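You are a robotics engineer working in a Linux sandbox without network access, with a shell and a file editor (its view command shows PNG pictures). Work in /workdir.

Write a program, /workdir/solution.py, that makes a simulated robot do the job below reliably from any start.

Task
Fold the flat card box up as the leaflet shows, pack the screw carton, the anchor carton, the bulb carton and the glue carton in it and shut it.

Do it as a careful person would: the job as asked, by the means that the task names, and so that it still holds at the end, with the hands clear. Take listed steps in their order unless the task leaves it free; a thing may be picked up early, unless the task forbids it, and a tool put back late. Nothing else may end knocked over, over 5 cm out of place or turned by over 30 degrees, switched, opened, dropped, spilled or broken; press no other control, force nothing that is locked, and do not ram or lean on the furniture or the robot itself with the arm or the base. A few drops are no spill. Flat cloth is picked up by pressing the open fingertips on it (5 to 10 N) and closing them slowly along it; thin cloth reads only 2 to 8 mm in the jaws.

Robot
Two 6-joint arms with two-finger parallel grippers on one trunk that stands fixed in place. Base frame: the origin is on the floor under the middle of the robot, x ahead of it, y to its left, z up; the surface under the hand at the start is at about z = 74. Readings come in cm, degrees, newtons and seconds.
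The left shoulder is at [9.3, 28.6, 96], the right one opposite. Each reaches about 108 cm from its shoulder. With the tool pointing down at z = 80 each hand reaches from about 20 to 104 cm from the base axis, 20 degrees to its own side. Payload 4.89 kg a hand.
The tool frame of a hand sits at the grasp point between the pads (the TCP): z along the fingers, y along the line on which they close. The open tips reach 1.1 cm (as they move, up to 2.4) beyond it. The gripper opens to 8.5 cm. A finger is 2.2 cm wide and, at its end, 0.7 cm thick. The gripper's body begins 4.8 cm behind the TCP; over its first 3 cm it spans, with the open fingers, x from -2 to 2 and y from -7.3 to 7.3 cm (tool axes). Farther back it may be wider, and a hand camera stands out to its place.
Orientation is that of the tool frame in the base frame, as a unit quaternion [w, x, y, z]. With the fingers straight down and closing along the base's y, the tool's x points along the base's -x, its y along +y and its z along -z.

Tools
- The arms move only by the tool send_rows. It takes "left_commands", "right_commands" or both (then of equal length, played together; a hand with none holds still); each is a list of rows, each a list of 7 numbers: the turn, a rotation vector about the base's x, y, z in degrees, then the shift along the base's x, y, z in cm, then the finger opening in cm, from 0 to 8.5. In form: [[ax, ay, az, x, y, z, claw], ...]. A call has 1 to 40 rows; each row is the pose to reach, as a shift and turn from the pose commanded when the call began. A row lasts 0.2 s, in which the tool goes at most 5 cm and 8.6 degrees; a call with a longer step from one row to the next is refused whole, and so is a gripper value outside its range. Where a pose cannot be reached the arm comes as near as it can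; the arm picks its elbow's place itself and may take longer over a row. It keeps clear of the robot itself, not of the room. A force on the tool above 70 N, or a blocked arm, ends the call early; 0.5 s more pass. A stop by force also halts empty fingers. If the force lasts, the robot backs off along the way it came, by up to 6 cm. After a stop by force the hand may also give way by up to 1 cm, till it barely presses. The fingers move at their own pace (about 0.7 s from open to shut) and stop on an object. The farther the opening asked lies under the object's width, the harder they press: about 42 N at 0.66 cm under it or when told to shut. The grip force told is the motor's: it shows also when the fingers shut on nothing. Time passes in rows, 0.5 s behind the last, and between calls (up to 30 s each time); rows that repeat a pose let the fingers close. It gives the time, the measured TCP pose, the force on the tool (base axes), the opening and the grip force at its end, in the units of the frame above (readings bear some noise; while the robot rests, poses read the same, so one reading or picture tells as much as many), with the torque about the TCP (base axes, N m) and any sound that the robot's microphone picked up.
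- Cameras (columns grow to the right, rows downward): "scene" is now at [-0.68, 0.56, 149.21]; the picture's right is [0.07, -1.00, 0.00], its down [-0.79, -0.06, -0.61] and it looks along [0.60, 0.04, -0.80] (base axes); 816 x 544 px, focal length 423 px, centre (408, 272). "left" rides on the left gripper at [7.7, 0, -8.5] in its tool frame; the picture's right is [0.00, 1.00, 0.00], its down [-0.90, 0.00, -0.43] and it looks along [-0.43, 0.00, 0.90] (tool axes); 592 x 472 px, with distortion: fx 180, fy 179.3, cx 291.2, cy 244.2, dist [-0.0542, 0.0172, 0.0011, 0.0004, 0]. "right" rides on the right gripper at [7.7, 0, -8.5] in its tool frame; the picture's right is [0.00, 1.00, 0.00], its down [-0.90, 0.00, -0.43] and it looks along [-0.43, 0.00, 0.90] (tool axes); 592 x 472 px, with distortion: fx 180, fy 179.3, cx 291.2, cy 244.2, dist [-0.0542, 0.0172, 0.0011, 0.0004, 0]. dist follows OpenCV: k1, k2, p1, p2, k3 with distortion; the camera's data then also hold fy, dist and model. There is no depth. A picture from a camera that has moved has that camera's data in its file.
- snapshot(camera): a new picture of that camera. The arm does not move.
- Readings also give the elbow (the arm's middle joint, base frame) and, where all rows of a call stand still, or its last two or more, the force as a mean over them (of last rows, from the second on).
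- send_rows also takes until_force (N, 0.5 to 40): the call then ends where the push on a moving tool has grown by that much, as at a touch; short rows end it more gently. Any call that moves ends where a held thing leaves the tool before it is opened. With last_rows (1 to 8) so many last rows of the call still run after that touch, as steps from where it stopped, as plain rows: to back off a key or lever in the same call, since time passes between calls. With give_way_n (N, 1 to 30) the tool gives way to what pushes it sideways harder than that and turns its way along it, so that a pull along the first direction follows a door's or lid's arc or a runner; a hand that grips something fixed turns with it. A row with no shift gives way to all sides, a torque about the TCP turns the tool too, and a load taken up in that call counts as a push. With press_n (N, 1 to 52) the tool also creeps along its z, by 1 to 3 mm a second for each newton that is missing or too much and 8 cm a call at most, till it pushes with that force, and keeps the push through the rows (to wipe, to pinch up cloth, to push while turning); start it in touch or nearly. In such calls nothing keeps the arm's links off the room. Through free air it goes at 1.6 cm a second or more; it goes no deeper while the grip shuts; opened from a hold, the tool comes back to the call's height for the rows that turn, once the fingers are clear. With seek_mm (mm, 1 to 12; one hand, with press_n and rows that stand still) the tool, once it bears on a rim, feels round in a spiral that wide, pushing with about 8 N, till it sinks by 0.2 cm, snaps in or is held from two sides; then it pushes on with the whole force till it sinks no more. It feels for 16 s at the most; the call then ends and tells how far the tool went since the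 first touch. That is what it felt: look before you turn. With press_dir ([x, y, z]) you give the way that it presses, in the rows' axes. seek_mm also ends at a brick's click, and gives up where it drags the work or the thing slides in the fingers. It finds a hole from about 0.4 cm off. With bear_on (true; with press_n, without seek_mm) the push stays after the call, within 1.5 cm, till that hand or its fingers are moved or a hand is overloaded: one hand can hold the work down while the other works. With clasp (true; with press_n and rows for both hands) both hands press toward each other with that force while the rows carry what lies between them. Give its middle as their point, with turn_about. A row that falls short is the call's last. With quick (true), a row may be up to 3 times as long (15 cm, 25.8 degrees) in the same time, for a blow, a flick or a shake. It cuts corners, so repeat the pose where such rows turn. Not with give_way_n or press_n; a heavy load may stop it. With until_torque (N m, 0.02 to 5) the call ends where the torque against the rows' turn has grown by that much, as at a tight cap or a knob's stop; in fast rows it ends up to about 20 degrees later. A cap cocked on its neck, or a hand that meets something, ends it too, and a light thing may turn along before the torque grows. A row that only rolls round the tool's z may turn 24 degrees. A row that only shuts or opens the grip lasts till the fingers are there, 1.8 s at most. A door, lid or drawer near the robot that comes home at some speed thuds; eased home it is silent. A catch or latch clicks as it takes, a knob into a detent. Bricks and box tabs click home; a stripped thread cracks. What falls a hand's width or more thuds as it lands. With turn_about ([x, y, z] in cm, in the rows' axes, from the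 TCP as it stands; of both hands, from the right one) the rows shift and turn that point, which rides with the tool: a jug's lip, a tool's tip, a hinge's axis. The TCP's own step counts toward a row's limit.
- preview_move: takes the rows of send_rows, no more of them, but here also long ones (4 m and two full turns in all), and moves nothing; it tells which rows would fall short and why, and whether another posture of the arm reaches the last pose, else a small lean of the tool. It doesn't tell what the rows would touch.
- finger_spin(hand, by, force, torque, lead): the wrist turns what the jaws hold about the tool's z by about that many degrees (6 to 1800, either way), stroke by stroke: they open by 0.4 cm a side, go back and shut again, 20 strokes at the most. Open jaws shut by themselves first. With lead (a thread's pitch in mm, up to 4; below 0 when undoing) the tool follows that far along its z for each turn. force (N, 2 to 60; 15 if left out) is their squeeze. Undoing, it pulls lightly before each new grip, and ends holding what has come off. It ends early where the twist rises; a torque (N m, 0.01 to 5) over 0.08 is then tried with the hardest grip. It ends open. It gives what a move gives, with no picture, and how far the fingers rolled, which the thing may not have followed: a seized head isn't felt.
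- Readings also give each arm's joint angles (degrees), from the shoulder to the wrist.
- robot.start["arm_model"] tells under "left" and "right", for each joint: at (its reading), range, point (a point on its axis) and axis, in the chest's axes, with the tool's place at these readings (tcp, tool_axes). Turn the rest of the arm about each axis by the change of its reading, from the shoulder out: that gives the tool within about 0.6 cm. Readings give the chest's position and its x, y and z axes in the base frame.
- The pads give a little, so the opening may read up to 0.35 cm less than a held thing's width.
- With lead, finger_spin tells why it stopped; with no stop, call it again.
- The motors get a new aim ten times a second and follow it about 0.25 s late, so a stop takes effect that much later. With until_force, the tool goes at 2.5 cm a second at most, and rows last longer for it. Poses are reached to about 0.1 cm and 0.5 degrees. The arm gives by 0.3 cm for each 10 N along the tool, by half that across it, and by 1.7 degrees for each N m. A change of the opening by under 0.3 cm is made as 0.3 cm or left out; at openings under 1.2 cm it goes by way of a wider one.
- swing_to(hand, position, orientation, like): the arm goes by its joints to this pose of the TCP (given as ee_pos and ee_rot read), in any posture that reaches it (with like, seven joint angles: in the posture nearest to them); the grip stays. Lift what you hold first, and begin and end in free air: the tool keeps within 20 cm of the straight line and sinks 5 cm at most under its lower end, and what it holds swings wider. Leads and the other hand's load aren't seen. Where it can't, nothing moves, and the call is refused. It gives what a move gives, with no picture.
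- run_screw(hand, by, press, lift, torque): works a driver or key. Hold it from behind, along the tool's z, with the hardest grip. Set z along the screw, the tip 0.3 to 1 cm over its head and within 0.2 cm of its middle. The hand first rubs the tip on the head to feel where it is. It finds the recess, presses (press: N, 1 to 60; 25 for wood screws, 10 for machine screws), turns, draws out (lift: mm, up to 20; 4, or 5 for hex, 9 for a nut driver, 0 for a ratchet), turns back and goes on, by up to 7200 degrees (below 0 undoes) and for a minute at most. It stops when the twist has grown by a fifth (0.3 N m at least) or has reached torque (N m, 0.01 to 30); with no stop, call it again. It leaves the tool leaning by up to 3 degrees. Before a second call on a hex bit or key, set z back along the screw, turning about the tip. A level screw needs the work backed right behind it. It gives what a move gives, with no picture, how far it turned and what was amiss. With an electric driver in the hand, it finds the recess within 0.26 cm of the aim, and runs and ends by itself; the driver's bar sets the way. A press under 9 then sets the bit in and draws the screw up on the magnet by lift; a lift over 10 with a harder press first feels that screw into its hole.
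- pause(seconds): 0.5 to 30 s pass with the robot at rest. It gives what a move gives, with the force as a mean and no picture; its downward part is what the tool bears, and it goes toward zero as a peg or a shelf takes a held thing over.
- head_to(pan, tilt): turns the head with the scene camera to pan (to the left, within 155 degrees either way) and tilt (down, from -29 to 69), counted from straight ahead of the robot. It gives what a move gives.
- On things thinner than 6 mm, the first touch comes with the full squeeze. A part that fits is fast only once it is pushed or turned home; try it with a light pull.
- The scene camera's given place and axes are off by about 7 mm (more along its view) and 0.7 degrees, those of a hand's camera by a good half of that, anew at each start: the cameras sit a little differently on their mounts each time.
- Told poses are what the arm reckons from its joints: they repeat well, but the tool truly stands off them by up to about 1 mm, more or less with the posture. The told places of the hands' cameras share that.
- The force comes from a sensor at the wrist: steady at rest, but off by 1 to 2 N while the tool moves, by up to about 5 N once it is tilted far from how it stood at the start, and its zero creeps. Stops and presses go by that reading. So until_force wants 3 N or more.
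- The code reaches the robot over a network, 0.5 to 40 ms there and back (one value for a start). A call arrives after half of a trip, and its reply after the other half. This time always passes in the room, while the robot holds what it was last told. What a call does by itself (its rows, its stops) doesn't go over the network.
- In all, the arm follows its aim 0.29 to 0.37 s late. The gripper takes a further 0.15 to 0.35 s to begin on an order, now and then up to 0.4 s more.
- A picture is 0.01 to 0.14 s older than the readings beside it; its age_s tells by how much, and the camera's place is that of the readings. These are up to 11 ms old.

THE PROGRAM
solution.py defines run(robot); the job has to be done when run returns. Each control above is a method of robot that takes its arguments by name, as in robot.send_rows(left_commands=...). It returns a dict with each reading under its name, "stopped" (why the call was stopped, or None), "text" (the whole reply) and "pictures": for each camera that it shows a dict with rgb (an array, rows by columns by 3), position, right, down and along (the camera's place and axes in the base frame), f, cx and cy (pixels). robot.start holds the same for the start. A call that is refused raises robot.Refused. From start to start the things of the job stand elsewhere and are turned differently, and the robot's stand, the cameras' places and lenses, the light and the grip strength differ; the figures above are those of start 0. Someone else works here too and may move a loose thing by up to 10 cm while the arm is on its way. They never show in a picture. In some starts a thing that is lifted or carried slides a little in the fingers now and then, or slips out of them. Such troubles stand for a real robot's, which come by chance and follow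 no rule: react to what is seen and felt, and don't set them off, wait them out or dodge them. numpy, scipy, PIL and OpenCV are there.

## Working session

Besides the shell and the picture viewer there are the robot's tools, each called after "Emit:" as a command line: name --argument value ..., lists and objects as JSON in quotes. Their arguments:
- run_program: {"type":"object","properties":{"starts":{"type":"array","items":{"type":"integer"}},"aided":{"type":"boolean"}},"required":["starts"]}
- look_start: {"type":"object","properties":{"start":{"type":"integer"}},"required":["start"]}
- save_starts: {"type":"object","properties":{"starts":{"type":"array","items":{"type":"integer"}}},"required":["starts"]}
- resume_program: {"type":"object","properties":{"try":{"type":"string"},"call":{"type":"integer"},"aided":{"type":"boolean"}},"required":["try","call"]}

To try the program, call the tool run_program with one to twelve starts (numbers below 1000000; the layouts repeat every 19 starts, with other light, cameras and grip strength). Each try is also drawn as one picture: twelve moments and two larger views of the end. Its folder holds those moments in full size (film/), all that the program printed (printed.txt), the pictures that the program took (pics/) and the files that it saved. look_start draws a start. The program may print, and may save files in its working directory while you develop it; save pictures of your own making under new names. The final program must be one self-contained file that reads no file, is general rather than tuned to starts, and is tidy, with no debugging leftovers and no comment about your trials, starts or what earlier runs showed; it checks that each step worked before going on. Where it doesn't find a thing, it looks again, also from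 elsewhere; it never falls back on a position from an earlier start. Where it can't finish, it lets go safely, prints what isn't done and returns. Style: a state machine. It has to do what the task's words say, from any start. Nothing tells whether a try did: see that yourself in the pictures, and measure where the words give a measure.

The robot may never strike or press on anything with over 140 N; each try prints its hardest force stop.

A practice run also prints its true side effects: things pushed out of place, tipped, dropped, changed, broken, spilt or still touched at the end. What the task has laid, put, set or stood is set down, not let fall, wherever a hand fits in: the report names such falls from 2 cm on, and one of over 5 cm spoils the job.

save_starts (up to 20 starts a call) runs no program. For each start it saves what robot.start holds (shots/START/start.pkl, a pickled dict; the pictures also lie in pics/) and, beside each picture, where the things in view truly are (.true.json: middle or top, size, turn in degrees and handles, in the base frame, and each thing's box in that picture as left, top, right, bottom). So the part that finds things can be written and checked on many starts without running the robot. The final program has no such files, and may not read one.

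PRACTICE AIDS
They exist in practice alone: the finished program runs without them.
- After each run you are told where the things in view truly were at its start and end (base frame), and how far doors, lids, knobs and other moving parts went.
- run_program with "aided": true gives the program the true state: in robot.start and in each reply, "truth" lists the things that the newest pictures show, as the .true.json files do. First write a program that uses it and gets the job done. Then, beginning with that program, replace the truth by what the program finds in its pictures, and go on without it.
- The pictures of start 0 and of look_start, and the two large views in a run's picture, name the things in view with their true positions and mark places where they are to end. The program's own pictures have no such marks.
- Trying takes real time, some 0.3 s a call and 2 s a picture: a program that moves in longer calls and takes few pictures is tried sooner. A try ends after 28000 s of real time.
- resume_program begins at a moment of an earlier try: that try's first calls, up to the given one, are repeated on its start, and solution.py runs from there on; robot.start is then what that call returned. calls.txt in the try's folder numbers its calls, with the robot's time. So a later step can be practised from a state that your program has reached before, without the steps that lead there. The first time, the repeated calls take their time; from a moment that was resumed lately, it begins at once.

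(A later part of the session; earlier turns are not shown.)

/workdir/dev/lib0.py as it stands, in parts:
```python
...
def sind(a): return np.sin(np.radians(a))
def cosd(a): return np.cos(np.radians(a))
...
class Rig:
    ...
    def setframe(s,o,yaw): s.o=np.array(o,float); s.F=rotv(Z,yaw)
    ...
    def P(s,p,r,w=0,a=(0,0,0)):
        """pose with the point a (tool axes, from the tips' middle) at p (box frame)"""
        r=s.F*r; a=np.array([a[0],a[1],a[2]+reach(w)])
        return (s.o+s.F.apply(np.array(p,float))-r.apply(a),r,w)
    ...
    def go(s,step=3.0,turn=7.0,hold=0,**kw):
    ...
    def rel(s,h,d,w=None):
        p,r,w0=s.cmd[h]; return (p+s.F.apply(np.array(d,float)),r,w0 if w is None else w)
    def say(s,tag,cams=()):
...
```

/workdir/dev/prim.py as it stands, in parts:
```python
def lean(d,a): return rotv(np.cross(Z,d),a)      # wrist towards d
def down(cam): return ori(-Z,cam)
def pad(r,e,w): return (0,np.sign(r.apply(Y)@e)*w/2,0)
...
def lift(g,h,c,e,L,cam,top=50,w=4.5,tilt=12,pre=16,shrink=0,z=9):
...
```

View /workdir/start0/pics/000_scene.png

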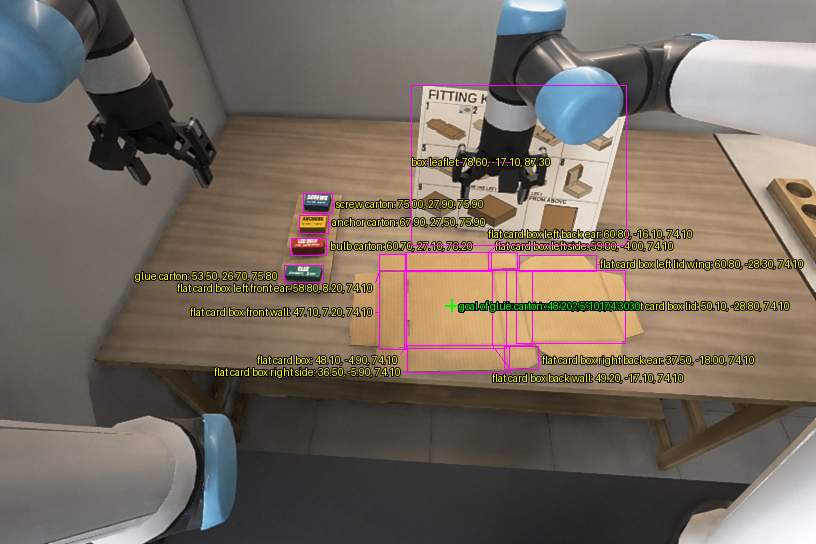

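```bash
cd /workdir; ls runs/002_start0 runs/002_start0/pics runs/003_start0/pics; cat runs/017_start0/log.txt; ls runs/017_start0/pics; cat runs/017_start0/calls.txt | tail -22
```

```text
runs/002_start0:
calls.txt
film
film.png
pics
pics.pkl
printed.txt
solution.py

runs/002_start0/pics:
000_left.json
000_left.png
000_right.json
000_right.png
000_scene.json
000_scene.png
002_right.json
002_right.png
004_right.json
004_right.png
006_right.json
006_right.png
009_right.json
009_right.png
011_right.json
011_right.png
013_right.json
013_right.png
016_right.json
016_right.png
018_right.json
018_right.png
022_right.json
022_right.png
024_right.json
024_right.png
026_right.json
026_right.png
028_right.json
028_right.png
030_right.json
030_right.png
033_right.json
033_right.png
037_scene.json
037_scene.png

runs/003_start0/pics:
000_left.json
000_left.png
000_right.json
000_right.png
000_scene.json
000_scene.png
002_right.json
002_right.png
004_right.json
004_right.png
006_right.json
006_right.png
009_right.json
009_right.png
011_right.json
011_right.png
013_right.json
013_right.png
020_left.json
020_left.png
024_left.json
024_left.png
027_left.json
027_left.png
031_left.json
031_left.png
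034_left.json
034_left.png
037_left.json
037_left.png
041_left.json
041_left.png
044_left.json
044_left.png
048_left.json
048_left.png
051_left.json
051_left.png
052_scene.json
052_scene.png
frame [48.12 -4.94 74.  ] 4.71
  lift z0 0.08 x 3.93 L 4.55 [-14.9  -3.9   3.3] [-16.5  -4.    6.7]
over #13 t=35 L(2.26,5.01,0.56)F(-1.6,4.7,38.6) R(-4.20,-2.99,3.68)F(-4.0,0.4,3.0) RS=130 box[ 0.6 -0.   0.1] y-174 t0
rest #16 t=38 L(2.26,5.01,0.56)F(-1.3,5.2,38.4) R(-9.52,-3.08,7.99)F(-1.0,-0.8,-1.5) RS=76 box[ 0.6 -0.   0.1] y-174 t0
   ! 39.7 ['stopped in row 4 (left hand): the held thing left the tool; the commanded pose is now the measured one']
  lift z0 0.03 x 4.65 L 5.36 [17.6 -3.7 -0.2] [11.3 -3.7  6.4]
over #27 t=68 L(-1.90,4.93,0.60)F(-5.2,2.1,38.8) R(4.39,-3.05,3.75)F(7.1,0.3,4.6) LS=138 RS=76 LFE=-6 LBE=-6 box[0.4 0.  0.1] y-175 t0
rest #30 t=72 L(-1.89,4.93,0.60)F(-5.5,2.1,38.8) R(9.52,-3.05,7.93)F(0.7,0.4,0.3) LS=81 RS=76 LFE=-1 LBE=-1 box[0.4 0.  0.1] y-175 t0
   ! 73.5 ['stopped in row 4 (left hand): the held thing left the tool; the commanded pose is now the measured one']
hold #36 t=81 L(-1.94,10.94,12.54)F(-0.1,1.6,-0.2) R(0.13,-3.06,0.58)F(-4.7,0.2,40.9) LS=81 RS=76 LFE=-1 LBE=-1 box[0.4 0.  0.1] y-175 t0
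frame [48.5 -4.9 74. ] 5.2
ear #39 t=88 L(-6.67,6.89,3.31)F(0.3,0.3,0.2) R(-0.26,-3.06,0.58)F(-4.1,0.1,40.7) LS=81 RS=72 LFE=-1 RFE=144 LBE=-1 box[0.  0.  0.1] y-175 t0
rest #42 t=92 L(-7.15,12.38,8.14)F(-0.3,0.2,-0.8) R(-0.25,-3.06,0.59)F(-4.0,0.3,40.9) LS=81 RS=71 LFE=-1 RFE=81 LBE=-1 box[0.  0.  0.1] y-175 t0
ear #45 t=100 L(6.72,6.93,3.30)F(0.1,0.9,0.5) R(-0.25,-3.06,0.58)F(-4.1,0.2,40.1) LS=74 RS=71 LFE=146 RFE=81 LBE=-1 box[0.  0.  0.1] y-175 t0
rest #48 t=103 L(7.12,12.41,8.12)F(0.4,0.3,-0.3) R(-0.25,-3.06,0.58)F(-3.8,-0.2,39.6) LS=74 RS=71 LFE=82 RFE=81 LBE=-1 box[ 0.1 -0.   0.1] y-175 t0
  lift z0 0.07 x 4.85 L 5.35 [ 0.4 15.2  3.1] [-0.   6.3  5.1]
front #54 t=118 L(0.08,15.32,5.23)F(0.1,7.4,4.8) R(-0.24,-3.14,0.61)F(-3.8,-2.1,39.4) LS=74 RS=71 LFE=82 RFE=81 LBE=-1 WT=43 IW=16 box[ 0.1 -0.1  0.1] y-175 t0
mid #56 t=121 L(0.04,11.08,8.40)F(-0.0,1.0,-0.5) R(-0.23,-3.14,0.61)F(-3.7,-1.7,39.6) LS=74 RS=71 LFE=82 RFE=81 LBE=-1 WT=18 IW=2 box[ 0.1 -0.1  0.1] y-175 t0
up #59 t=127 L(0.00,5.14,8.97)F(-0.1,1.1,-0.7) R(-0.23,-3.13,0.61)F(-3.9,-1.2,39.4) LS=74 RS=71 LFE=82 RFE=81 LBE=-1 WT=18 IW=2 box[ 0.1 -0.1  0.1] y-175 t0
rest #62 t=130 L(0.06,14.66,5.46)F(-0.4,0.7,-0.1) R(-0.23,-3.13,0.60)F(-2.6,-2.7,39.8) LS=74 RS=71 LFE=82 RFE=81 LBE=-1 WT=18 IW=2 box[ 0.1 -0.   0.1] y-175 t0
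000_left.json
000_left.png
000_right.json
000_right.png
000_scene.json
000_scene.png
018_right.json
018_right.png
021_right.json
021_right.png
037_right.json
037_right.png
041_right.json
041_right.png
048_right.json
048_right.png
052_left.json
052_left.png
055_left.json
055_left.png
060_left.json
060_left.png
063_left.json
063_left.png
071_left.json
071_left.png
073_left.json
073_left.png
076_left.json
076_left.png
077_right.json
077_right.png
079_left.json
079_left.png
080_right.json
080_right.png
41 92.1 s send_rows
42 92.1 s snapshot
43 94.8 s send_rows
44 100.4 s send_rows
45 100.4 s snapshot
46 102.2 s send_rows
47 103.3 s send_rows
48 103.3 s snapshot
49 107.7 s send_rows
50 109.4 s send_rows
51 111.9 s send_rows
52 113.1 s send_rows
53 118.1 s send_rows
54 118.1 s snapshot
55 120.8 s send_rows
56 120.8 s snapshot
57 127.0 s send_rows
58 127.0 s snapshot
59 127.0 s snapshot
60 130.1 s send_rows
61 130.1 s snapshot
62 130.1 s snapshot
```

```bash
cd /workdir; cat dev/mont.py; python3 dev/mont.py 3 0.9 runs/002_start0/pics/037_scene.png runs/003_start0/pics/052_scene.png runs/002_start0/pics/002_right.png runs/002_start0/pics/004_right.png runs/002_start0/pics/006_right.png runs/002_start0/pics/009_right.png
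```

```text
import sys,cv2,numpy as np,glob,os
def mont(files,out,cols=3,scale=1.0,crop=None):
    ims=[]
    for f in files:
        im=cv2.imread(f)
        if crop: im=im[crop[1]:crop[3],crop[0]:crop[2]]
        im=cv2.resize(im,None,fx=scale,fy=scale,interpolation=cv2.INTER_CUBIC if scale>1 else cv2.INTER_AREA)
        cv2.putText(im,os.path.basename(f)[:-4],(4,16),0,0.5,(0,255,0),1)
        ims.append(im)
    H=max(i.shape[0] for i in ims);W=max(i.shape[1] for i in ims)
    ims=[cv2.copyMakeBorder(i,0,H-i.shape[0],0,W-i.shape[1],0) for i in ims]
    while len(ims)%cols: ims.append(ims[0]*0)
    cv2.imwrite(out,np.vstack([np.hstack(ims[i:i+cols]) for i in range(0,len(ims),cols)]))
if __name__=='__main__':
    mont(sys.argv[3:],'/workdir/dev/m.png',int(sys.argv[1]),float(sys.argv[2]))
```

View /workdir/dev/m.png

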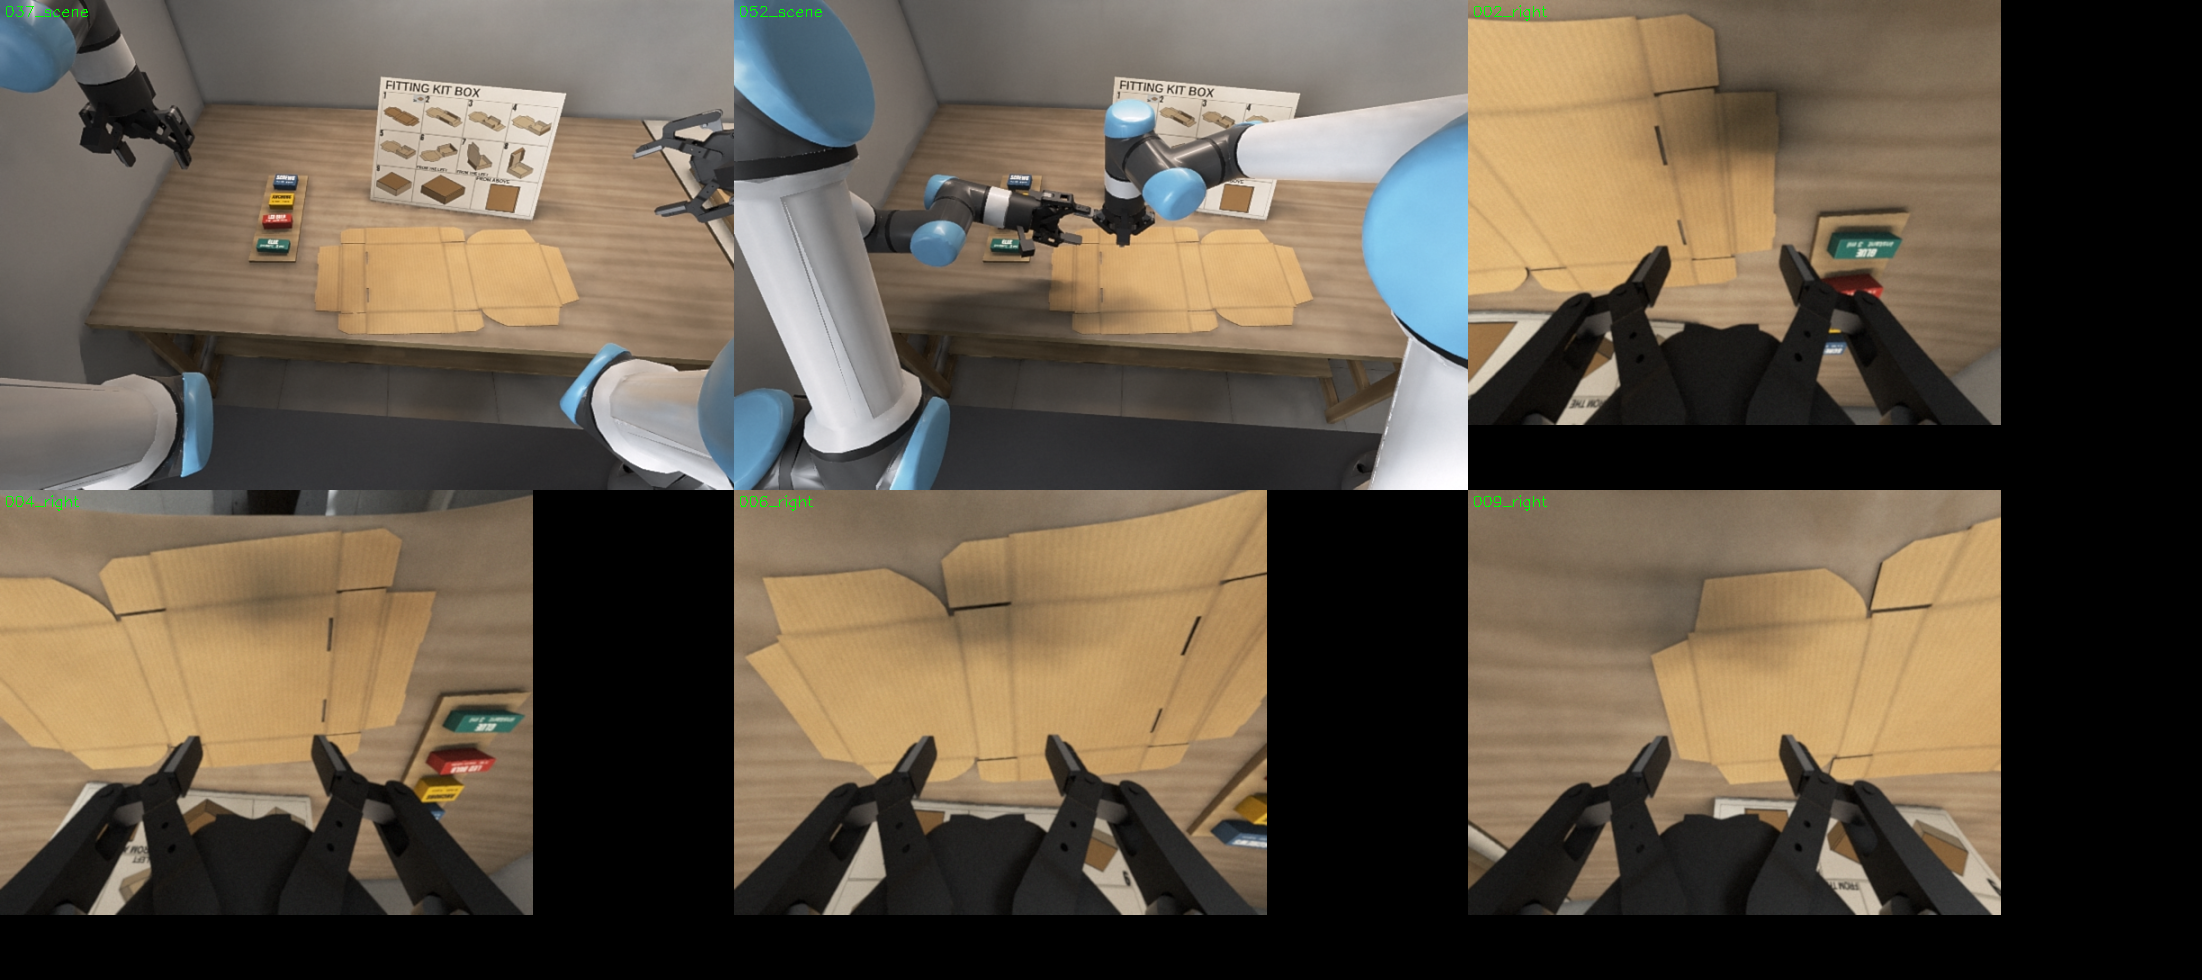

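```bash
cd /workdir; cat > dev/e1.py <<'E'
def run(robot):
    g=Rig(robot); g.setframe([48.55,-4.9,74],5.2)
    r,a=lift(g,'left',(0,14.75),Y,5.5,-X,top=60,shrink=-0.4); g.say('front',['left'])
    A=lambda v,z,rr=r,w=4.5:g.P((0,v,z),rr,w,pad(rr,Y,w))
    r2=lean(Y,20)*down(-X)
    g.go(left=[A(16.3,4.0),A(15.2,3.3,r2)],step=0.5,hold=1); g.say('slide',['left'])
    arc=lambda rad,t:A(9.65+rad*cosd(t),0.15+rad*sind(t),r2)
    for t0,t1 in ((32,60),(60,90),(90,110),(110,128)):
        g.go(left=[arc(6.6,t) for t in np.linspace(t0,t1,6)],hold=2); g.say(f'arc{t1}',['left','right'])
    g.go(left=arc(6.6,128),hold=20); g.say('held',['left'])
    g.go(left=[arc(6.6,t) for t in np.linspace(128,80,8)]+[A(16,8,r2)],hold=2); g.say('rest',['left','right'])
E
cat dev/lib0.py dev/prim.py dev/e1.py > solution.py
```

```text
(no output)
```

Emit:
resume_program --try "017_start0" --call 48 --aided true

```text
start 0: the program ran to its end; ended at 137 s after 25 calls; force stops 0; side effects: kit box is still touched; picture: runs/018_start0/film.png
truly, at the start (base frame, cm): flat card box middle [48.1, -4.9, 74.1], turned -175.0 degrees; screw carton middle [75.0, 27.9, 75.9], turned -90.0 degrees; flat card box inside top [48.2, -5.1, 74.3], turned -175.0 degrees; anchor carton middle [67.9, 27.5, 75.9], turned -87.0 degrees; bulb carton middle [60.7, 27.1, 76.2], turned -84.0 degrees; glue carton middle [53.5, 26.7, 75.8], turned -90.0 degrees; flat card box left side middle [59.8, -4.0, 74.1], turned to 0.0 degrees (shut 90.0, open 0.0); flat card box left back ear middle [60.8, -16.1, 74.1], turned to 0.0 degrees (shut 90.0, open 0.0); flat card box back wall middle [49.2, -17.1, 74.1], turned to -0.0 degrees (shut 90.0, open 0.0); box leaflet middle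 [78.6, -17.1, 87.3], turned -96.0 degrees; flat card box left front ear middle [58.8, 8.2, 74.1], turned to -0.0 degrees (shut 90.0, open 0.0); flat card box front wall middle [47.1, 7.2, 74.1], turned to -0.0 degrees (shut 90.0, open 0.0); flat card box left lid wing middle [60.8, -28.3, 74.1], turned to 0.0 degrees (shut 90.0, open 0.0); flat card box right side middle [36.5, -5.9, 74.1], turned to 0.0 degrees (shut 90.0, open 0.0); flat card box right back ear middle [37.5, -18.0, 74.1], turned to 0.0 degrees (shut 90.0, open 0.0); flat card box lid middle [50.1, -28.8, 74.1], turned to 0.0 degrees (shut 90.0, open 0.0)
truly, at the end (base frame, cm): flat card box middle [48.6, -5.0, 74.1], turned -175.0 degrees; screw carton middle [75.0, 27.9, 75.9], turned -90.0 degrees; flat card box inside top [48.6, -5.1, 74.3], turned -175.0 degrees; anchor carton middle [67.9, 27.5, 75.9], turned -87.0 degrees; bulb carton middle [60.7, 27.1, 76.2], turned -84.0 degrees; glue carton middle [53.5, 26.7, 75.8], turned -90.0 degrees; flat card box inner wall middle [47.4, 7.6, 81.3], turned to 37.1 degrees (shut 90.0, open 0.0); flat card box back wall middle [49.8, -17.1, 74.1], turned to 0.0 degrees (shut 90.0, open 0.0); flat card box front wall middle [47.6, 6.2, 76.2], turned to 53.1 degrees (shut 90.0, open 0.0); flat card box right side middle [38.9, -5.9, 76.6], turned to 75.7 degrees (shut 90.0, open 0.0); flat card box left side middle [58.2, -4.1, 76.7], turned to 78.3 degrees (shut 90.0, open 0.0); flat card box left front ear middle [54.5, 5.3, 77.2], turned to 82.4 degrees (shut 90.0, open 0.0); flat card box right front ear middle [40.7, 4.1, 77.3], turned to 81.0 degrees (shut 90.0, open 0.0); flat card box right back ear middle [40.0, -18.0, 76.6], turned to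 0.0 degrees (shut 90.0, open 0.0); flat card box left back ear middle [59.4, -16.2, 76.6], turned to -0.9 degrees (shut 90.0, open 0.0); flat card box lid middle [50.9, -28.8, 74.1], turned to -0.0 degrees (shut 90.0, open 0.0)
truly, parts that move: flat card box left side turns from 90 (shut) to 0 (open) degrees: 0 at the start, 0 to 137.7 on the way, 78.3 at the end; flat card box left back ear turns from 90 (shut) to 0 (open) degrees: 0 at the start, -6.4 to 0 on the way, -0.9 at the end; flat card box back wall turns from 90 (shut) to 0 (open) degrees: -0 at the start, -0 to -0 on the way, 0 at the end; flat card box left front ear turns from 90 (shut) to 0 (open) degrees: -0 at the start, -6.4 to 146 on the way, 82.4 at the end; flat card box front wall turns from 90 (shut) to 0 (open) degrees: -0 at the start, -0 to 95.1 on the way, 53.1 at the end; flat card box left lid wing turns from 90 (shut) to 0 (open) degrees: 0 at the start, 0 to 0 on the way, 0 at the end; flat card box right side turns from 90 (shut) to 0 (open) degrees: 0 at the start, 0 to 129.6 on the way, 75.7 at the end; flat card box right back ear turns from 90 (shut) to 0 (open) degrees: 0 at the start, 0 to 0 on the way, 0 at the end
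```

```bash
cd /workdir; dev/L
```

```text
/workdir/runs/018_start0
06:18:45
  lift z0 0.07 x 4.72 L 5.33 [ 2.  16.6 -0.1] [1.  5.9 3.6]
front #6 t=118 L(0.08,15.35,5.06)F(1.2,7.2,3.9) R(-0.29,-3.13,0.61)F(-4.1,-2.2,39.6) LS=74 RS=71 LFE=82 RFE=81 LBE=-1 WT=25 IW=36 box[ 0.  -0.1  0.1] y-175 t0
slide #8 t=120 L(0.02,13.18,4.04)F(0.1,4.6,1.5) R(-0.29,-3.13,0.61)F(-3.8,-2.2,39.4) LS=74 RS=71 LFE=82 RFE=81 LBE=-1 WT=19 IW=73 box[ 0.  -0.1  0.1] y-175 t0
arc60 #11 t=122 L(0.05,10.89,6.57)F(-1.1,5.1,0.1) R(-0.29,-3.13,0.61)F(-3.7,-2.1,39.6) LS=74 RS=71 LFE=82 RFE=81 LBE=-1 FW=30 WT=20 IW=69 box[ 0.  -0.1  0.1] y-175 t0
arc90 #14 t=125 L(0.07,7.59,7.60)F(-1.1,3.7,2.3) R(-0.29,-3.12,0.61)F(-3.9,-2.0,39.5) LS=74 RS=71 LFE=82 RFE=81 LBE=-1 FW=60 WT=20 IW=70 box[ 0.  -0.1  0.1] y-175 t0
arc110 #17 t=127 L(0.05,5.32,7.31)F(1.3,3.0,5.0) R(-0.29,-3.12,0.61)F(-3.5,-2.1,39.3) LS=74 RS=71 LFE=97 RFE=104 LBE=-1 FW=80 WT=20 IW=69 box[ 0.  -0.1  0.1] y-175 t0
arc128 #20 t=129 L(0.06,3.57,6.46)F(0.4,6.9,8.4) R(-0.29,-3.12,0.61)F(-3.8,-2.0,39.7) LS=78 RS=78 LFE=120 RFE=127 LBE=-1 FW=95 WT=21 IW=66 box[ 0.  -0.1  0.1] y-175 t0
held #22 t=134 L(0.04,3.53,6.33)F(0.6,5.2,5.7) R(-0.28,-3.14,0.61)F(-3.8,-2.4,39.3) LS=78 RS=78 LFE=120 RFE=126 LBE=-1 FW=95 WT=21 IW=66 box[ 0.  -0.1  0.1] y-175 t0
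rest #25 t=137 L(0.07,13.90,8.78)F(0.2,1.5,-1.1) R(-0.28,-3.13,0.61)F(-3.4,-1.8,39.5) LS=78 RS=76 LFE=82 RFE=81 LBE=-1 FW=53 WT=10 IW=37 box[ 0.  -0.1  0.1] y-175 t0
```

```bash
cd /workdir; cat > dev/e1.py <<'E'
def run(robot):
    g=Rig(robot); g.setframe([48.57,-4.98,74],5.2)
    def B(v,z,w,l):
        r=lean(Y,l)*down(-X); return g.P((0,v,z),r,w,pad(r,-Y,w))
    g.go(left=[B(11.5,12,5,20),B(15,12,5,20),B(15,7.6,5,20)])
    g.go(left=[B(12,7.8,5,20),B(9.65,7.4,5,20),B(7.3,6.6,5,20),B(5.45,5.4,4.65,20)],step=0.6,hold=2); g.say('horiz',['left','right'])
    def at(a):
        v=8.95-3.5*sind(a)-0.15*cosd(a); z=5.25-3.5*cosd(a)+0.15*sind(a); l=20*np.clip((a-40)/50,0,1)
        return B(v,z,(9.8-v)/cosd(l),l)
    for a0,a1 in ((90,60),(60,40),(40,20),(20,10),(10,0)):
        g.go(left=[at(a) for a in np.linspace(a0,a1,6)[1:]],hold=3); g.say(f'a{a1} w{g.rep["left_width"]} g{g.rep["left_grip_force"]}',['left','right'])
    g.go(left=g.rel('left',(0,0,0),3),hold=3); g.say('open',['left','right'])
    g.go(left=g.rel('left',(0,0,8),6),hold=3); g.say('rest',['left','right','scene'])
E
cat dev/lib0.py dev/prim.py dev/e1.py > solution.py
```

```text
(no output)
```

Emit:
resume_program --try "018_start0" --call 25 --aided true

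```text
start 0: the program ran to its end; ended at 91 s after 26 calls; force stops 0; side effects: kit box left side is still touched; picture: runs/019_start0/film.png
truly, at the start (base frame, cm): flat card box middle [48.1, -4.9, 74.1], turned -175.0 degrees; screw carton middle [75.0, 27.9, 75.9], turned -90.0 degrees; flat card box inside top [48.2, -5.1, 74.3], turned -175.0 degrees; anchor carton middle [67.9, 27.5, 75.9], turned -87.0 degrees; bulb carton middle [60.7, 27.1, 76.2], turned -84.0 degrees; glue carton middle [53.5, 26.7, 75.8], turned -90.0 degrees; flat card box left side middle [59.8, -4.0, 74.1], turned to 0.0 degrees (shut 90.0, open 0.0); flat card box left back ear middle [60.8, -16.1, 74.1], turned to 0.0 degrees (shut 90.0, open 0.0); flat card box back wall middle [49.2, -17.1, 74.1], turned to -0.0 degrees (shut 90.0, open 0.0); box leaflet middle [78.6, -17.1, 87.3], turned -96.0 degrees; flat card box left front ear middle [58.8, 8.2, 74.1], turned to -0.0 degrees (shut 90.0, open 0.0); flat card box front wall middle [47.1, 7.2, 74.1], turned to -0.0 degrees (shut 90.0, open 0.0); flat card box left lid wing middle [60.8, -28.3, 74.1], turned to 0.0 degrees (shut 90.0, open 0.0); flat card box right side middle [36.5, -5.9, 74.1], turned to 0.0 degrees (shut 90.0, open 0.0); flat card box right back ear middle [37.5, -18.0, 74.1], turned to 0.0 degrees (shut 90.0, open 0.0); flat card box lid middle [50.1, -28.8, 74.1], turned to 0.0 degrees (shut 90.0, open 0.0)
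truly, at the end (base frame, cm): flat card box middle [48.4, -4.8, 74.1], turned -175.0 degrees; screw carton middle [75.0, 27.9, 75.9], turned -90.0 degrees; flat card box inside top [48.4, -5.0, 74.3], turned -175.0 degrees; anchor carton middle [67.9, 27.5, 75.9], turned -87.0 degrees; bulb carton middle [60.7, 27.1, 76.2], turned -84.0 degrees; glue carton middle [53.5, 26.7, 75.8], turned -90.0 degrees; flat card box left side middle [55.6, -4.2, 75.9], turned to 138.1 degrees (shut 90.0, open 0.0); flat card box left back ear middle [56.9, -16.3, 76.1], turned to -6.1 degrees (shut 90.0, open 0.0); flat card box front wall middle [47.3, 7.3, 74.2], turned to 0.0 degrees (shut 90.0, open 0.0); flat card box left front ear middle [54.7, 8.0, 76.1], turned to -6.0 degrees (shut 90.0, open 0.0); flat card box back wall middle [49.4, -17.0, 74.1], turned to 0.0 degrees (shut 90.0, open 0.0); flat card box wall top middle [47.1, 10.2, 74.2], turned to -0.0 degrees (shut 90.0, open 0.0); flat card box right front ear middle [37.6, 6.5, 76.6], turned to 0.1 degrees (shut 90.0, open 0.0); flat card box inner wall middle [46.8, 13.1, 74.2], turned to -0.0 degrees (shut 90.0, open 0.0); flat card box right side middle [38.6, -5.7, 76.6], turned to 75.4 degrees (shut 90.0, open 0.0); flat card box right back ear middle [39.7, -17.8, 76.6], turned to 0.0 degrees (shut 90.0, open 0.0)
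truly, parts that move: flat card box left side turns from 90 (shut) to 0 (open) degrees: 0 at the start, 0 to 138.2 on the way, 138.1 at the end; flat card box left back ear turns from 90 (shut) to 0 (open) degrees: 0 at the start, -6.3 to 0 on the way, -6.1 at the end; flat card box back wall turns from 90 (shut) to 0 (open) degrees: -0 at the start, -0 to -0 on the way, 0 at the end; flat card box left front ear turns from 90 (shut) to 0 (open) degrees: -0 at the start, -6.4 to -0 on the way, -6 at the end; flat card box front wall turns from 90 (shut) to 0 (open) degrees: -0 at the start, -0 to 0.1 on the way, 0 at the end; flat card box left lid wing turns from 90 (shut) to 0 (open) degrees: 0 at the start, 0 to 0 on the way, 0 at the end; flat card box right side turns from 90 (shut) to 0 (open) degrees: 0 at the start, 0 to 129.6 on the way, 75.4 at the end; flat card box right back ear turns from 90 (shut) to 0 (open) degrees: 0 at the start, 0 to 0 on the way, 0 at the end
```

```bash
cd /workdir; dev/L
```

```text
/workdir/runs/019_start0
06:21:35
horiz #4 t=76 L(-0.13,7.68,2.99)F(-0.2,1.6,-0.3) R(3.79,-2.98,3.74)F(3.3,0.9,5.5) LS=138 RS=75 LFE=-6 LBE=-6 box[-0.2  0.2  0.1] y-175 t0
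a60 w4.17 g0.2 #7 t=78 L(-0.11,7.87,1.78)F(0.2,0.3,-0.4) R(3.79,-2.98,3.74)F(3.2,1.0,5.6) LS=138 RS=75 LFE=-6 LBE=-6 box[-0.2  0.2  0.1] y-175 t0
a40 w3.37 g0.0 #10 t=80 L(-0.10,8.28,1.09)F(0.1,0.1,-0.3) R(3.79,-2.98,3.74)F(3.2,1.1,5.7) LS=138 RS=75 LFE=-6 LBE=-6 box[-0.2  0.2  0.1] y-175 t0
a20 w2.16 g0.1 #13 t=82 L(-0.11,8.77,0.37)F(0.1,0.3,-0.4) R(3.79,-2.98,3.73)F(3.1,0.8,5.4) LS=138 RS=75 LFE=-6 LBE=-6 box[-0.2  0.2  0.1] y-175 t0
a10 w1.6 g1.1 #16 t=85 L(-0.09,9.04,0.30)F(0.2,-1.2,1.9) R(3.81,-2.98,3.76)F(3.7,0.9,6.2) LS=138 RS=75 LFE=-6 LBE=-6 box[-0.2  0.2  0.1] y-175 t0
a0 w1.0 g1.6 #19 t=88 L(-0.08,9.37,0.29)F(0.3,-2.2,3.2) R(3.81,-2.98,3.76)F(3.5,1.3,6.1) LS=138 RS=75 LFE=-6 LBE=-6 box[-0.2  0.2  0.1] y-175 t0
open #22 t=89 L(-0.09,9.37,0.32)F(0.2,0.4,1.2) R(3.81,-2.98,3.76)F(3.6,0.9,6.4) LS=138 RS=75 LFE=-6 LBE=-6 box[-0.2  0.2  0.1] y-175 t0
rest #26 t=91 L(-0.13,9.39,8.70)F(0.3,-0.2,-0.4) R(3.79,-2.98,3.74)F(3.4,0.7,5.9) LS=138 RS=75 LFE=-6 LBE=-6 box[-0.2  0.2  0.1] y-175 t0
```

```bash
cd /workdir; head -3 runs/018_start0/calls.txt; tail -3 runs/018_start0/calls.txt
```

```text
1 3.5 s send_rows
2 7.9 s send_rows
3 9.7 s send_rows
71 137.2 s send_rows
72 137.2 s snapshot
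73 137.2 s snapshot
```

Emit:
resume_program --try "018_start0" --call 73 --aided true

```text
start 0: the program ran to its end; ended at 212 s after 26 calls; force stops 0; side effects: kit box is still touched; picture: runs/020_start0/film.png
truly, at the start (base frame, cm): flat card box middle [48.1, -4.9, 74.1], turned -175.0 degrees; screw carton middle [75.0, 27.9, 75.9], turned -90.0 degrees; flat card box inside top [48.2, -5.1, 74.3], turned -175.0 degrees; anchor carton middle [67.9, 27.5, 75.9], turned -87.0 degrees; bulb carton middle [60.7, 27.1, 76.2], turned -84.0 degrees; glue carton middle [53.5, 26.7, 75.8], turned -90.0 degrees; flat card box left side middle [59.8, -4.0, 74.1], turned to 0.0 degrees (shut 90.0, open 0.0); flat card box left back ear middle [60.8, -16.1, 74.1], turned to 0.0 degrees (shut 90.0, open 0.0); flat card box back wall middle [49.2, -17.1, 74.1], turned to -0.0 degrees (shut 90.0, open 0.0); box leaflet middle [78.6, -17.1, 87.3], turned -96.0 degrees; flat card box left front ear middle [58.8, 8.2, 74.1], turned to -0.0 degrees (shut 90.0, open 0.0); flat card box front wall middle [47.1, 7.2, 74.1], turned to -0.0 degrees (shut 90.0, open 0.0); flat card box left lid wing middle [60.8, -28.3, 74.1], turned to 0.0 degrees (shut 90.0, open 0.0); flat card box right side middle [36.5, -5.9, 74.1], turned to 0.0 degrees (shut 90.0, open 0.0); flat card box right back ear middle [37.5, -18.0, 74.1], turned to 0.0 degrees (shut 90.0, open 0.0); flat card box lid middle [50.1, -28.8, 74.1], turned to 0.0 degrees (shut 90.0, open 0.0)
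truly, at the end (base frame, cm): flat card box middle [48.7, -4.9, 74.1], turned -175.0 degrees; screw carton middle [75.0, 27.9, 75.9], turned -90.0 degrees; flat card box inside top [48.7, -5.1, 74.3], turned -175.0 degrees; anchor carton middle [67.9, 27.5, 75.9], turned -87.0 degrees; bulb carton middle [60.7, 27.1, 76.2], turned -84.0 degrees; glue carton middle [53.5, 26.7, 75.8], turned -90.0 degrees; flat card box inner wall middle [47.6, 6.8, 81.1], turned to 52.8 degrees (shut 90.0, open 0.0); flat card box back wall middle [49.9, -17.1, 74.1], turned to 0.0 degrees (shut 90.0, open 0.0); flat card box right side middle [39.0, -5.9, 76.6], turned to 75.7 degrees (shut 90.0, open 0.0); flat card box front wall middle [47.6, 6.2, 76.2], turned to 54.2 degrees (shut 90.0, open 0.0); flat card box left side middle [58.2, -4.0, 76.7], turned to 80.8 degrees (shut 90.0, open 0.0); flat card box right front ear middle [40.8, 4.1, 77.3], turned to 81.0 degrees (shut 90.0, open 0.0); flat card box left front ear middle [54.4, 5.4, 77.1], turned to 82.4 degrees (shut 90.0, open 0.0); flat card box right back ear middle [40.1, -18.0, 76.6], turned to 0.0 degrees (shut 90.0, open 0.0); flat card box left back ear middle [59.4, -16.1, 76.7], turned to -0.9 degrees (shut 90.0, open 0.0); flat card box lid middle [51.0, -28.7, 74.1], turned to -0.0 degrees (shut 90.0, open 0.0)
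truly, parts that move: flat card box left side turns from 90 (shut) to 0 (open) degrees: 0 at the start, 0 to 83 on the way, 80.8 at the end; flat card box left back ear turns from 90 (shut) to 0 (open) degrees: 0 at the start, -0.9 to 0 on the way, -0.9 at the end; flat card box back wall turns from 90 (shut) to 0 (open) degrees: -0 at the start, -0 to -0 on the way, 0 at the end; flat card box left front ear turns from 90 (shut) to 0 (open) degrees: -0 at the start, -0 to 119.9 on the way, 82.4 at the end; flat card box front wall turns from 90 (shut) to 0 (open) degrees: -0 at the start, -0 to 95.4 on the way, 54.2 at the end; flat card box left lid wing turns from 90 (shut) to 0 (open) degrees: 0 at the start, 0 to 0 on the way, 0 at the end; flat card box right side turns from 90 (shut) to 0 (open) degrees: 0 at the start, 0 to 83.1 on the way, 75.7 at the end; flat card box right back ear turns from 90 (shut) to 0 (open) degrees: 0 at the start, 0 to 0 on the way, 0 at the end
```

```bash
cd /workdir; dev/L
```

```text
/workdir/runs/020_start0
06:24:51
horiz #4 t=144 L(0.02,7.58,5.19)F(-1.0,3.3,12.3) R(-0.28,-3.07,0.59)F(-3.8,-2.1,39.2) LS=78 RS=76 LFE=102 RFE=101 LBE=-1 FW=93 WT=14 IW=64 box[ 0.  -0.   0.1] y-175 t0
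a60 w4.32 g8.6 #7 t=146 L(0.06,7.98,3.88)F(-1.6,7.4,13.3) R(-0.29,-3.06,0.59)F(-3.6,-1.8,39.4) LS=77 RS=77 LFE=112 RFE=110 LBE=-1 FW=94 WT=16 IW=65 box[ 0.  -0.   0.1] y-175 t0
a40 w3.76 g18.4 #10 t=148 L(0.07,8.27,3.30)F(2.3,5.3,14.3) R(-0.28,-3.07,0.59)F(-3.9,-2.3,39.3) LS=76 RS=76 LFE=120 RFE=120 LBE=-1 FW=95 WT=14 IW=69 box[ 0.  -0.   0.1] y-175 t0
a20 w3.76 g16.1 #13 t=150 L(0.11,8.47,3.28)F(-2.0,-0.5,26.2) R(-0.29,-3.07,0.59)F(-3.7,-2.0,39.0) LS=76 RS=76 LFE=116 RFE=117 LBE=-1 FW=93 WT=14 IW=72 box[ 0.  -0.   0.1] y-175 t0
a10 w3.76 g14.5 #16 t=177 L(0.11,8.84,2.80)F(-0.5,-0.5,19.0) R(-0.28,-3.06,0.59)F(-3.3,-1.7,39.3) LS=81 RS=81 LFE=112 RFE=113 LBE=-1 FW=88 WT=14 IW=83 box[0.1 0.1 0.1] y-175 t0
a0 w3.76 g14.3 #19 t=203 L(0.12,9.20,2.60)F(0.1,0.1,17.0) R(-0.25,-3.05,0.59)F(-2.9,-1.2,39.3) LS=83 RS=83 LFE=107 RFE=108 LBE=-1 FW=84 WT=14 IW=90 box[0.1 0.1 0.1] y-175 t0
open #22 t=210 L(0.14,9.20,2.61)F(-2.3,0.4,0.0) R(-0.24,-3.04,0.59)F(-3.1,-0.6,39.3) LS=83 RS=83 LFE=107 RFE=108 LBE=-1 FW=84 WT=13 IW=90 box[0.1 0.1 0.1] y-175 t0
rest #26 t=212 L(-0.06,9.28,10.35)F(-0.1,0.2,0.0) R(-0.24,-3.04,0.59)F(-3.5,-1.3,39.5) LS=81 RS=76 LFE=82 RFE=81 LBE=-1 FW=54 WT=10 IW=53 box[0.1 0.1 0.1] y-175 t0
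```

```bash
cd /workdir; ls runs/020_start0/pics/*.png | tail -20; python3 dev/mont.py 3 1 $(ls runs/020_start0/pics/*right.png | tail -8 | head -6)
```

```text
runs/020_start0/pics/095_right.png
runs/020_start0/pics/099_left.png
runs/020_start0/pics/100_right.png
runs/020_start0/pics/102_left.png
runs/020_start0/pics/103_right.png
runs/020_start0/pics/105_left.png
runs/020_start0/pics/106_right.png
runs/020_start0/pics/108_left.png
runs/020_start0/pics/109_right.png
runs/020_start0/pics/112_left.png
runs/020_start0/pics/113_right.png
runs/020_start0/pics/116_left.png
runs/020_start0/pics/117_right.png
runs/020_start0/pics/119_left.png
runs/020_start0/pics/120_right.png
runs/020_start0/pics/122_left.png
runs/020_start0/pics/123_right.png
runs/020_start0/pics/124_scene.png
```

View /workdir/dev/m.png

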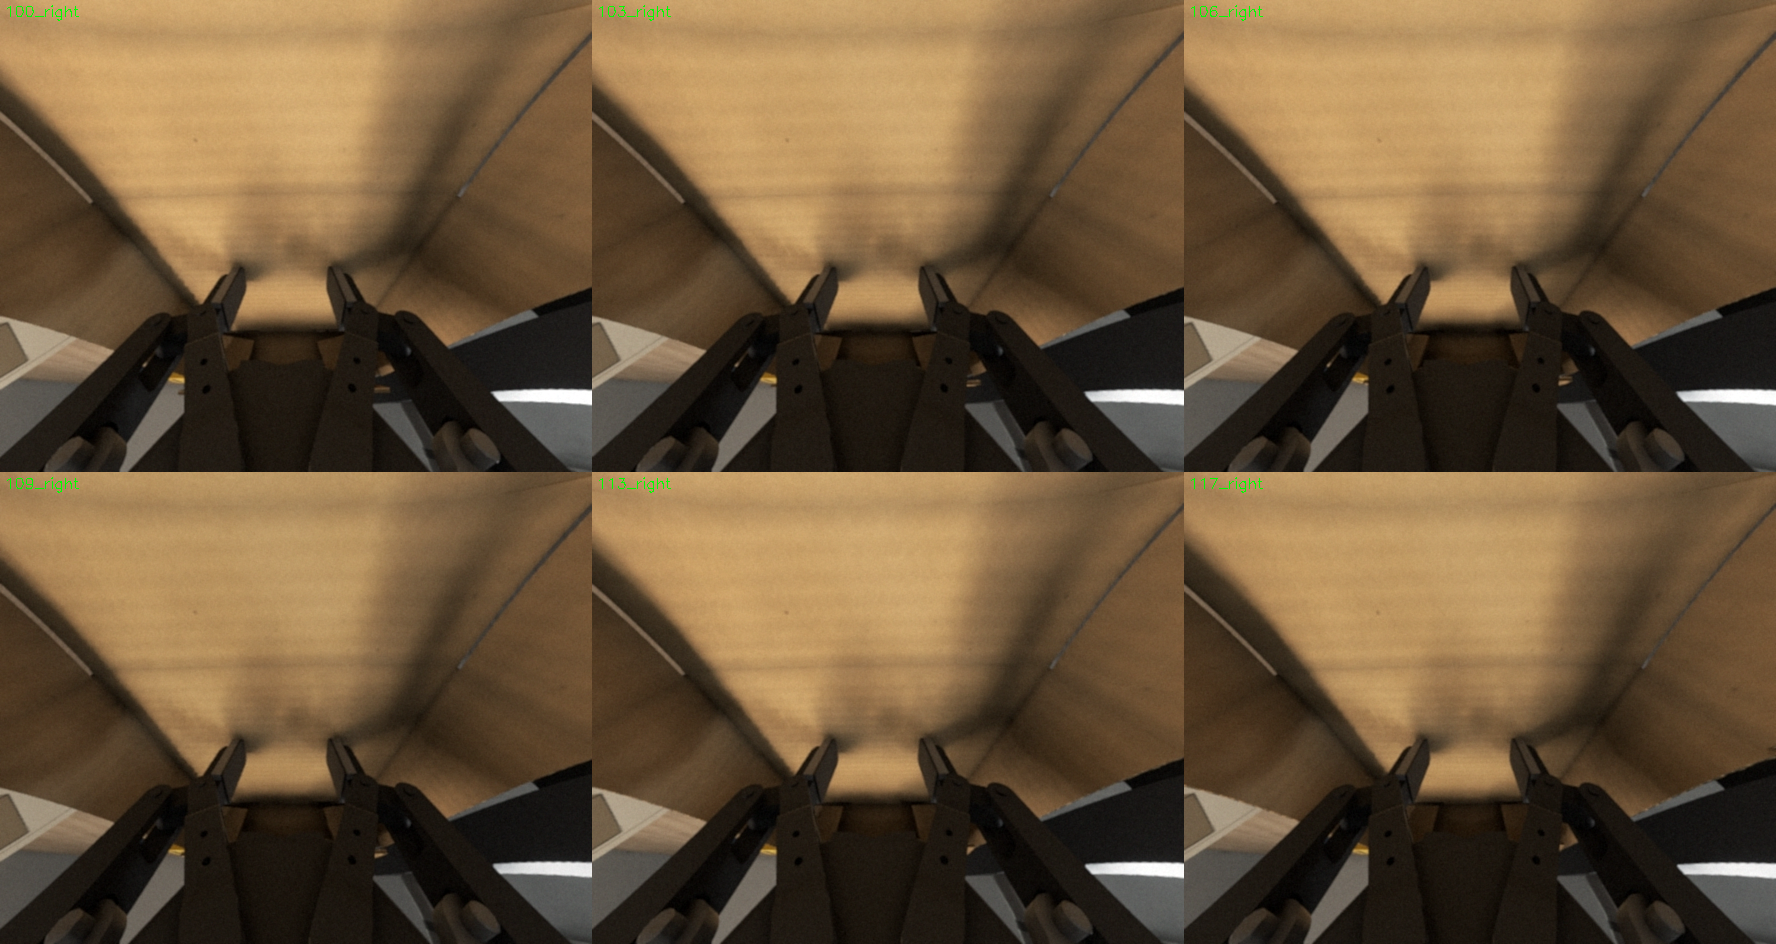

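```bash
cd /workdir; python3 dev/mont.py 3 0.8 $(ls runs/020_start0/pics/*left.png | tail -8 | head -6); ls runs/020_start0/film
```

```text
00_103s.png
01_110s.png
02_118s.png
03_118s.png
04_125s.png
05_134s.png
06_144s.png
07_177s.png
08_203s.png
09_203s.png
10_212s.png
11_212s.png
```

View /workdir/dev/m.png

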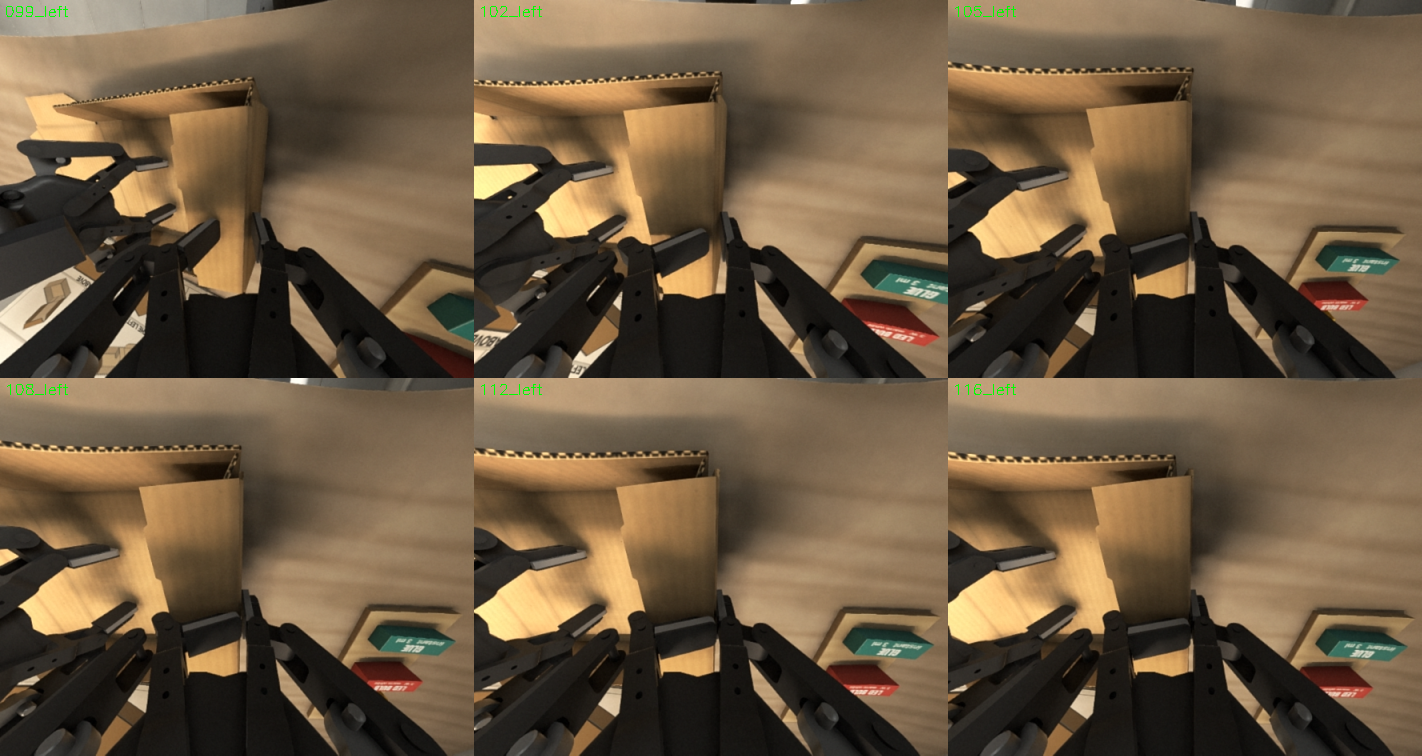

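```bash
cd /workdir; cat > dev/e1.py <<'E'
def run(robot):
    g=Rig(robot); g.setframe([48.55,-4.98,74],5.2)
    def A(v,z,l=20,w=4.5):
        r=lean(Y,l)*down(-X); return g.P((0,v,z),r,w,pad(r,Y,w))
    top=lambda rad,t:A(15.3+rad*cosd(t)+0.15*sind(t),0.4+rad*sind(t)-0.15*cosd(t))
    for t0,t1 in ((92,110),(110,130),(130,150),(150,165),(165,178)):
        g.go(left=[top(3,t) for t in np.linspace(t0,t1,5)],hold=2); g.say(f'top{t1}',['left'])
    g.go(left=top(3,178),hold=20); g.say('held',['left'])
    g.go(left=[top(3,t) for t in np.linspace(178,70,8)],hold=2); g.say('rest',['left'])
E
cat dev/lib0.py dev/prim.py dev/e1.py > solution.py
```

```text
(no output)
```

Emit:
resume_program --try "018_start0" --call 56 --aided true

```text
start 0: the program ran to its end; ended at 138 s after 14 calls; force stops 0; side effects: kit box is still touched; picture: runs/021_start0/film.png
truly, at the start (base frame, cm): flat card box middle [48.1, -4.9, 74.1], turned -175.0 degrees; screw carton middle [75.0, 27.9, 75.9], turned -90.0 degrees; flat card box inside top [48.2, -5.1, 74.3], turned -175.0 degrees; anchor carton middle [67.9, 27.5, 75.9], turned -87.0 degrees; bulb carton middle [60.7, 27.1, 76.2], turned -84.0 degrees; glue carton middle [53.5, 26.7, 75.8], turned -90.0 degrees; flat card box left side middle [59.8, -4.0, 74.1], turned to 0.0 degrees (shut 90.0, open 0.0); flat card box left back ear middle [60.8, -16.1, 74.1], turned to 0.0 degrees (shut 90.0, open 0.0); flat card box back wall middle [49.2, -17.1, 74.1], turned to -0.0 degrees (shut 90.0, open 0.0); box leaflet middle [78.6, -17.1, 87.3], turned -96.0 degrees; flat card box left front ear middle [58.8, 8.2, 74.1], turned to -0.0 degrees (shut 90.0, open 0.0); flat card box front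 wall middle [47.1, 7.2, 74.1], turned to -0.0 degrees (shut 90.0, open 0.0); flat card box left lid wing middle [60.8, -28.3, 74.1], turned to 0.0 degrees (shut 90.0, open 0.0); flat card box right side middle [36.5, -5.9, 74.1], turned to 0.0 degrees (shut 90.0, open 0.0); flat card box right back ear middle [37.5, -18.0, 74.1], turned to 0.0 degrees (shut 90.0, open 0.0); flat card box lid middle [50.1, -28.8, 74.1], turned to 0.0 degrees (shut 90.0, open 0.0)
truly, at the end (base frame, cm): flat card box middle [48.6, -5.0, 74.1], turned -175.0 degrees; screw carton middle [75.0, 27.9, 75.9], turned -90.0 degrees; flat card box inside top [48.6, -5.1, 74.3], turned -175.0 degrees; anchor carton middle [67.9, 27.5, 75.9], turned -87.0 degrees; bulb carton middle [60.7, 27.1, 76.2], turned -84.0 degrees; glue carton middle [53.5, 26.7, 75.8], turned -90.0 degrees; flat card box inner wall middle [47.2, 9.9, 76.7], turned to 91.0 degrees (shut 90.0, open 0.0); flat card box wall top middle [47.2, 10.1, 74.2], turned to 10.0 degrees (shut 90.0, open 0.0); flat card box front wall middle [47.5, 7.2, 74.2], turned to 0.0 degrees (shut 90.0, open 0.0); flat card box back wall middle [49.8, -17.1, 74.1], turned to 0.0 degrees (shut 90.0, open 0.0); flat card box left front ear middle [54.8, 5.4, 77.4], turned to 82.4 degrees (shut 90.0, open 0.0); flat card box right front ear middle [40.5, 4.1, 77.5], turned to 81.0 degrees (shut 90.0, open 0.0); flat card box right side middle [38.7, -5.9, 76.6], turned to 70.7 degrees (shut 90.0, open 0.0); flat card box left side middle [58.4, -4.0, 76.6], turned to 73.6 degrees (shut 90.0, open 0.0); flat card box right back ear middle [39.8, -18.0, 76.6], turned to 0.0 degrees (shut 90.0, open 0.0); flat card box left back ear middle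 [59.6, -16.2, 76.6], turned to -0.9 degrees (shut 90.0, open 0.0)
truly, parts that move: flat card box left side turns from 90 (shut) to 0 (open) degrees: 0 at the start, 0 to 73.6 on the way, 73.6 at the end; flat card box left back ear turns from 90 (shut) to 0 (open) degrees: 0 at the start, -0.9 to 0 on the way, -0.9 at the end; flat card box back wall turns from 90 (shut) to 0 (open) degrees: -0 at the start, -0 to -0 on the way, 0 at the end; flat card box left front ear turns from 90 (shut) to 0 (open) degrees: -0 at the start, -0 to 82.4 on the way, 82.4 at the end; flat card box front wall turns from 90 (shut) to 0 (open) degrees: -0 at the start, -0 to 1.7 on the way, 0 at the end; flat card box left lid wing turns from 90 (shut) to 0 (open) degrees: 0 at the start, 0 to 0 on the way, 0 at the end; flat card box right side turns from 90 (shut) to 0 (open) degrees: 0 at the start, 0 to 70.7 on the way, 70.7 at the end; flat card box right back ear turns from 90 (shut) to 0 (open) degrees: 0 at the start, 0 to 0 on the way, 0 at the end
```

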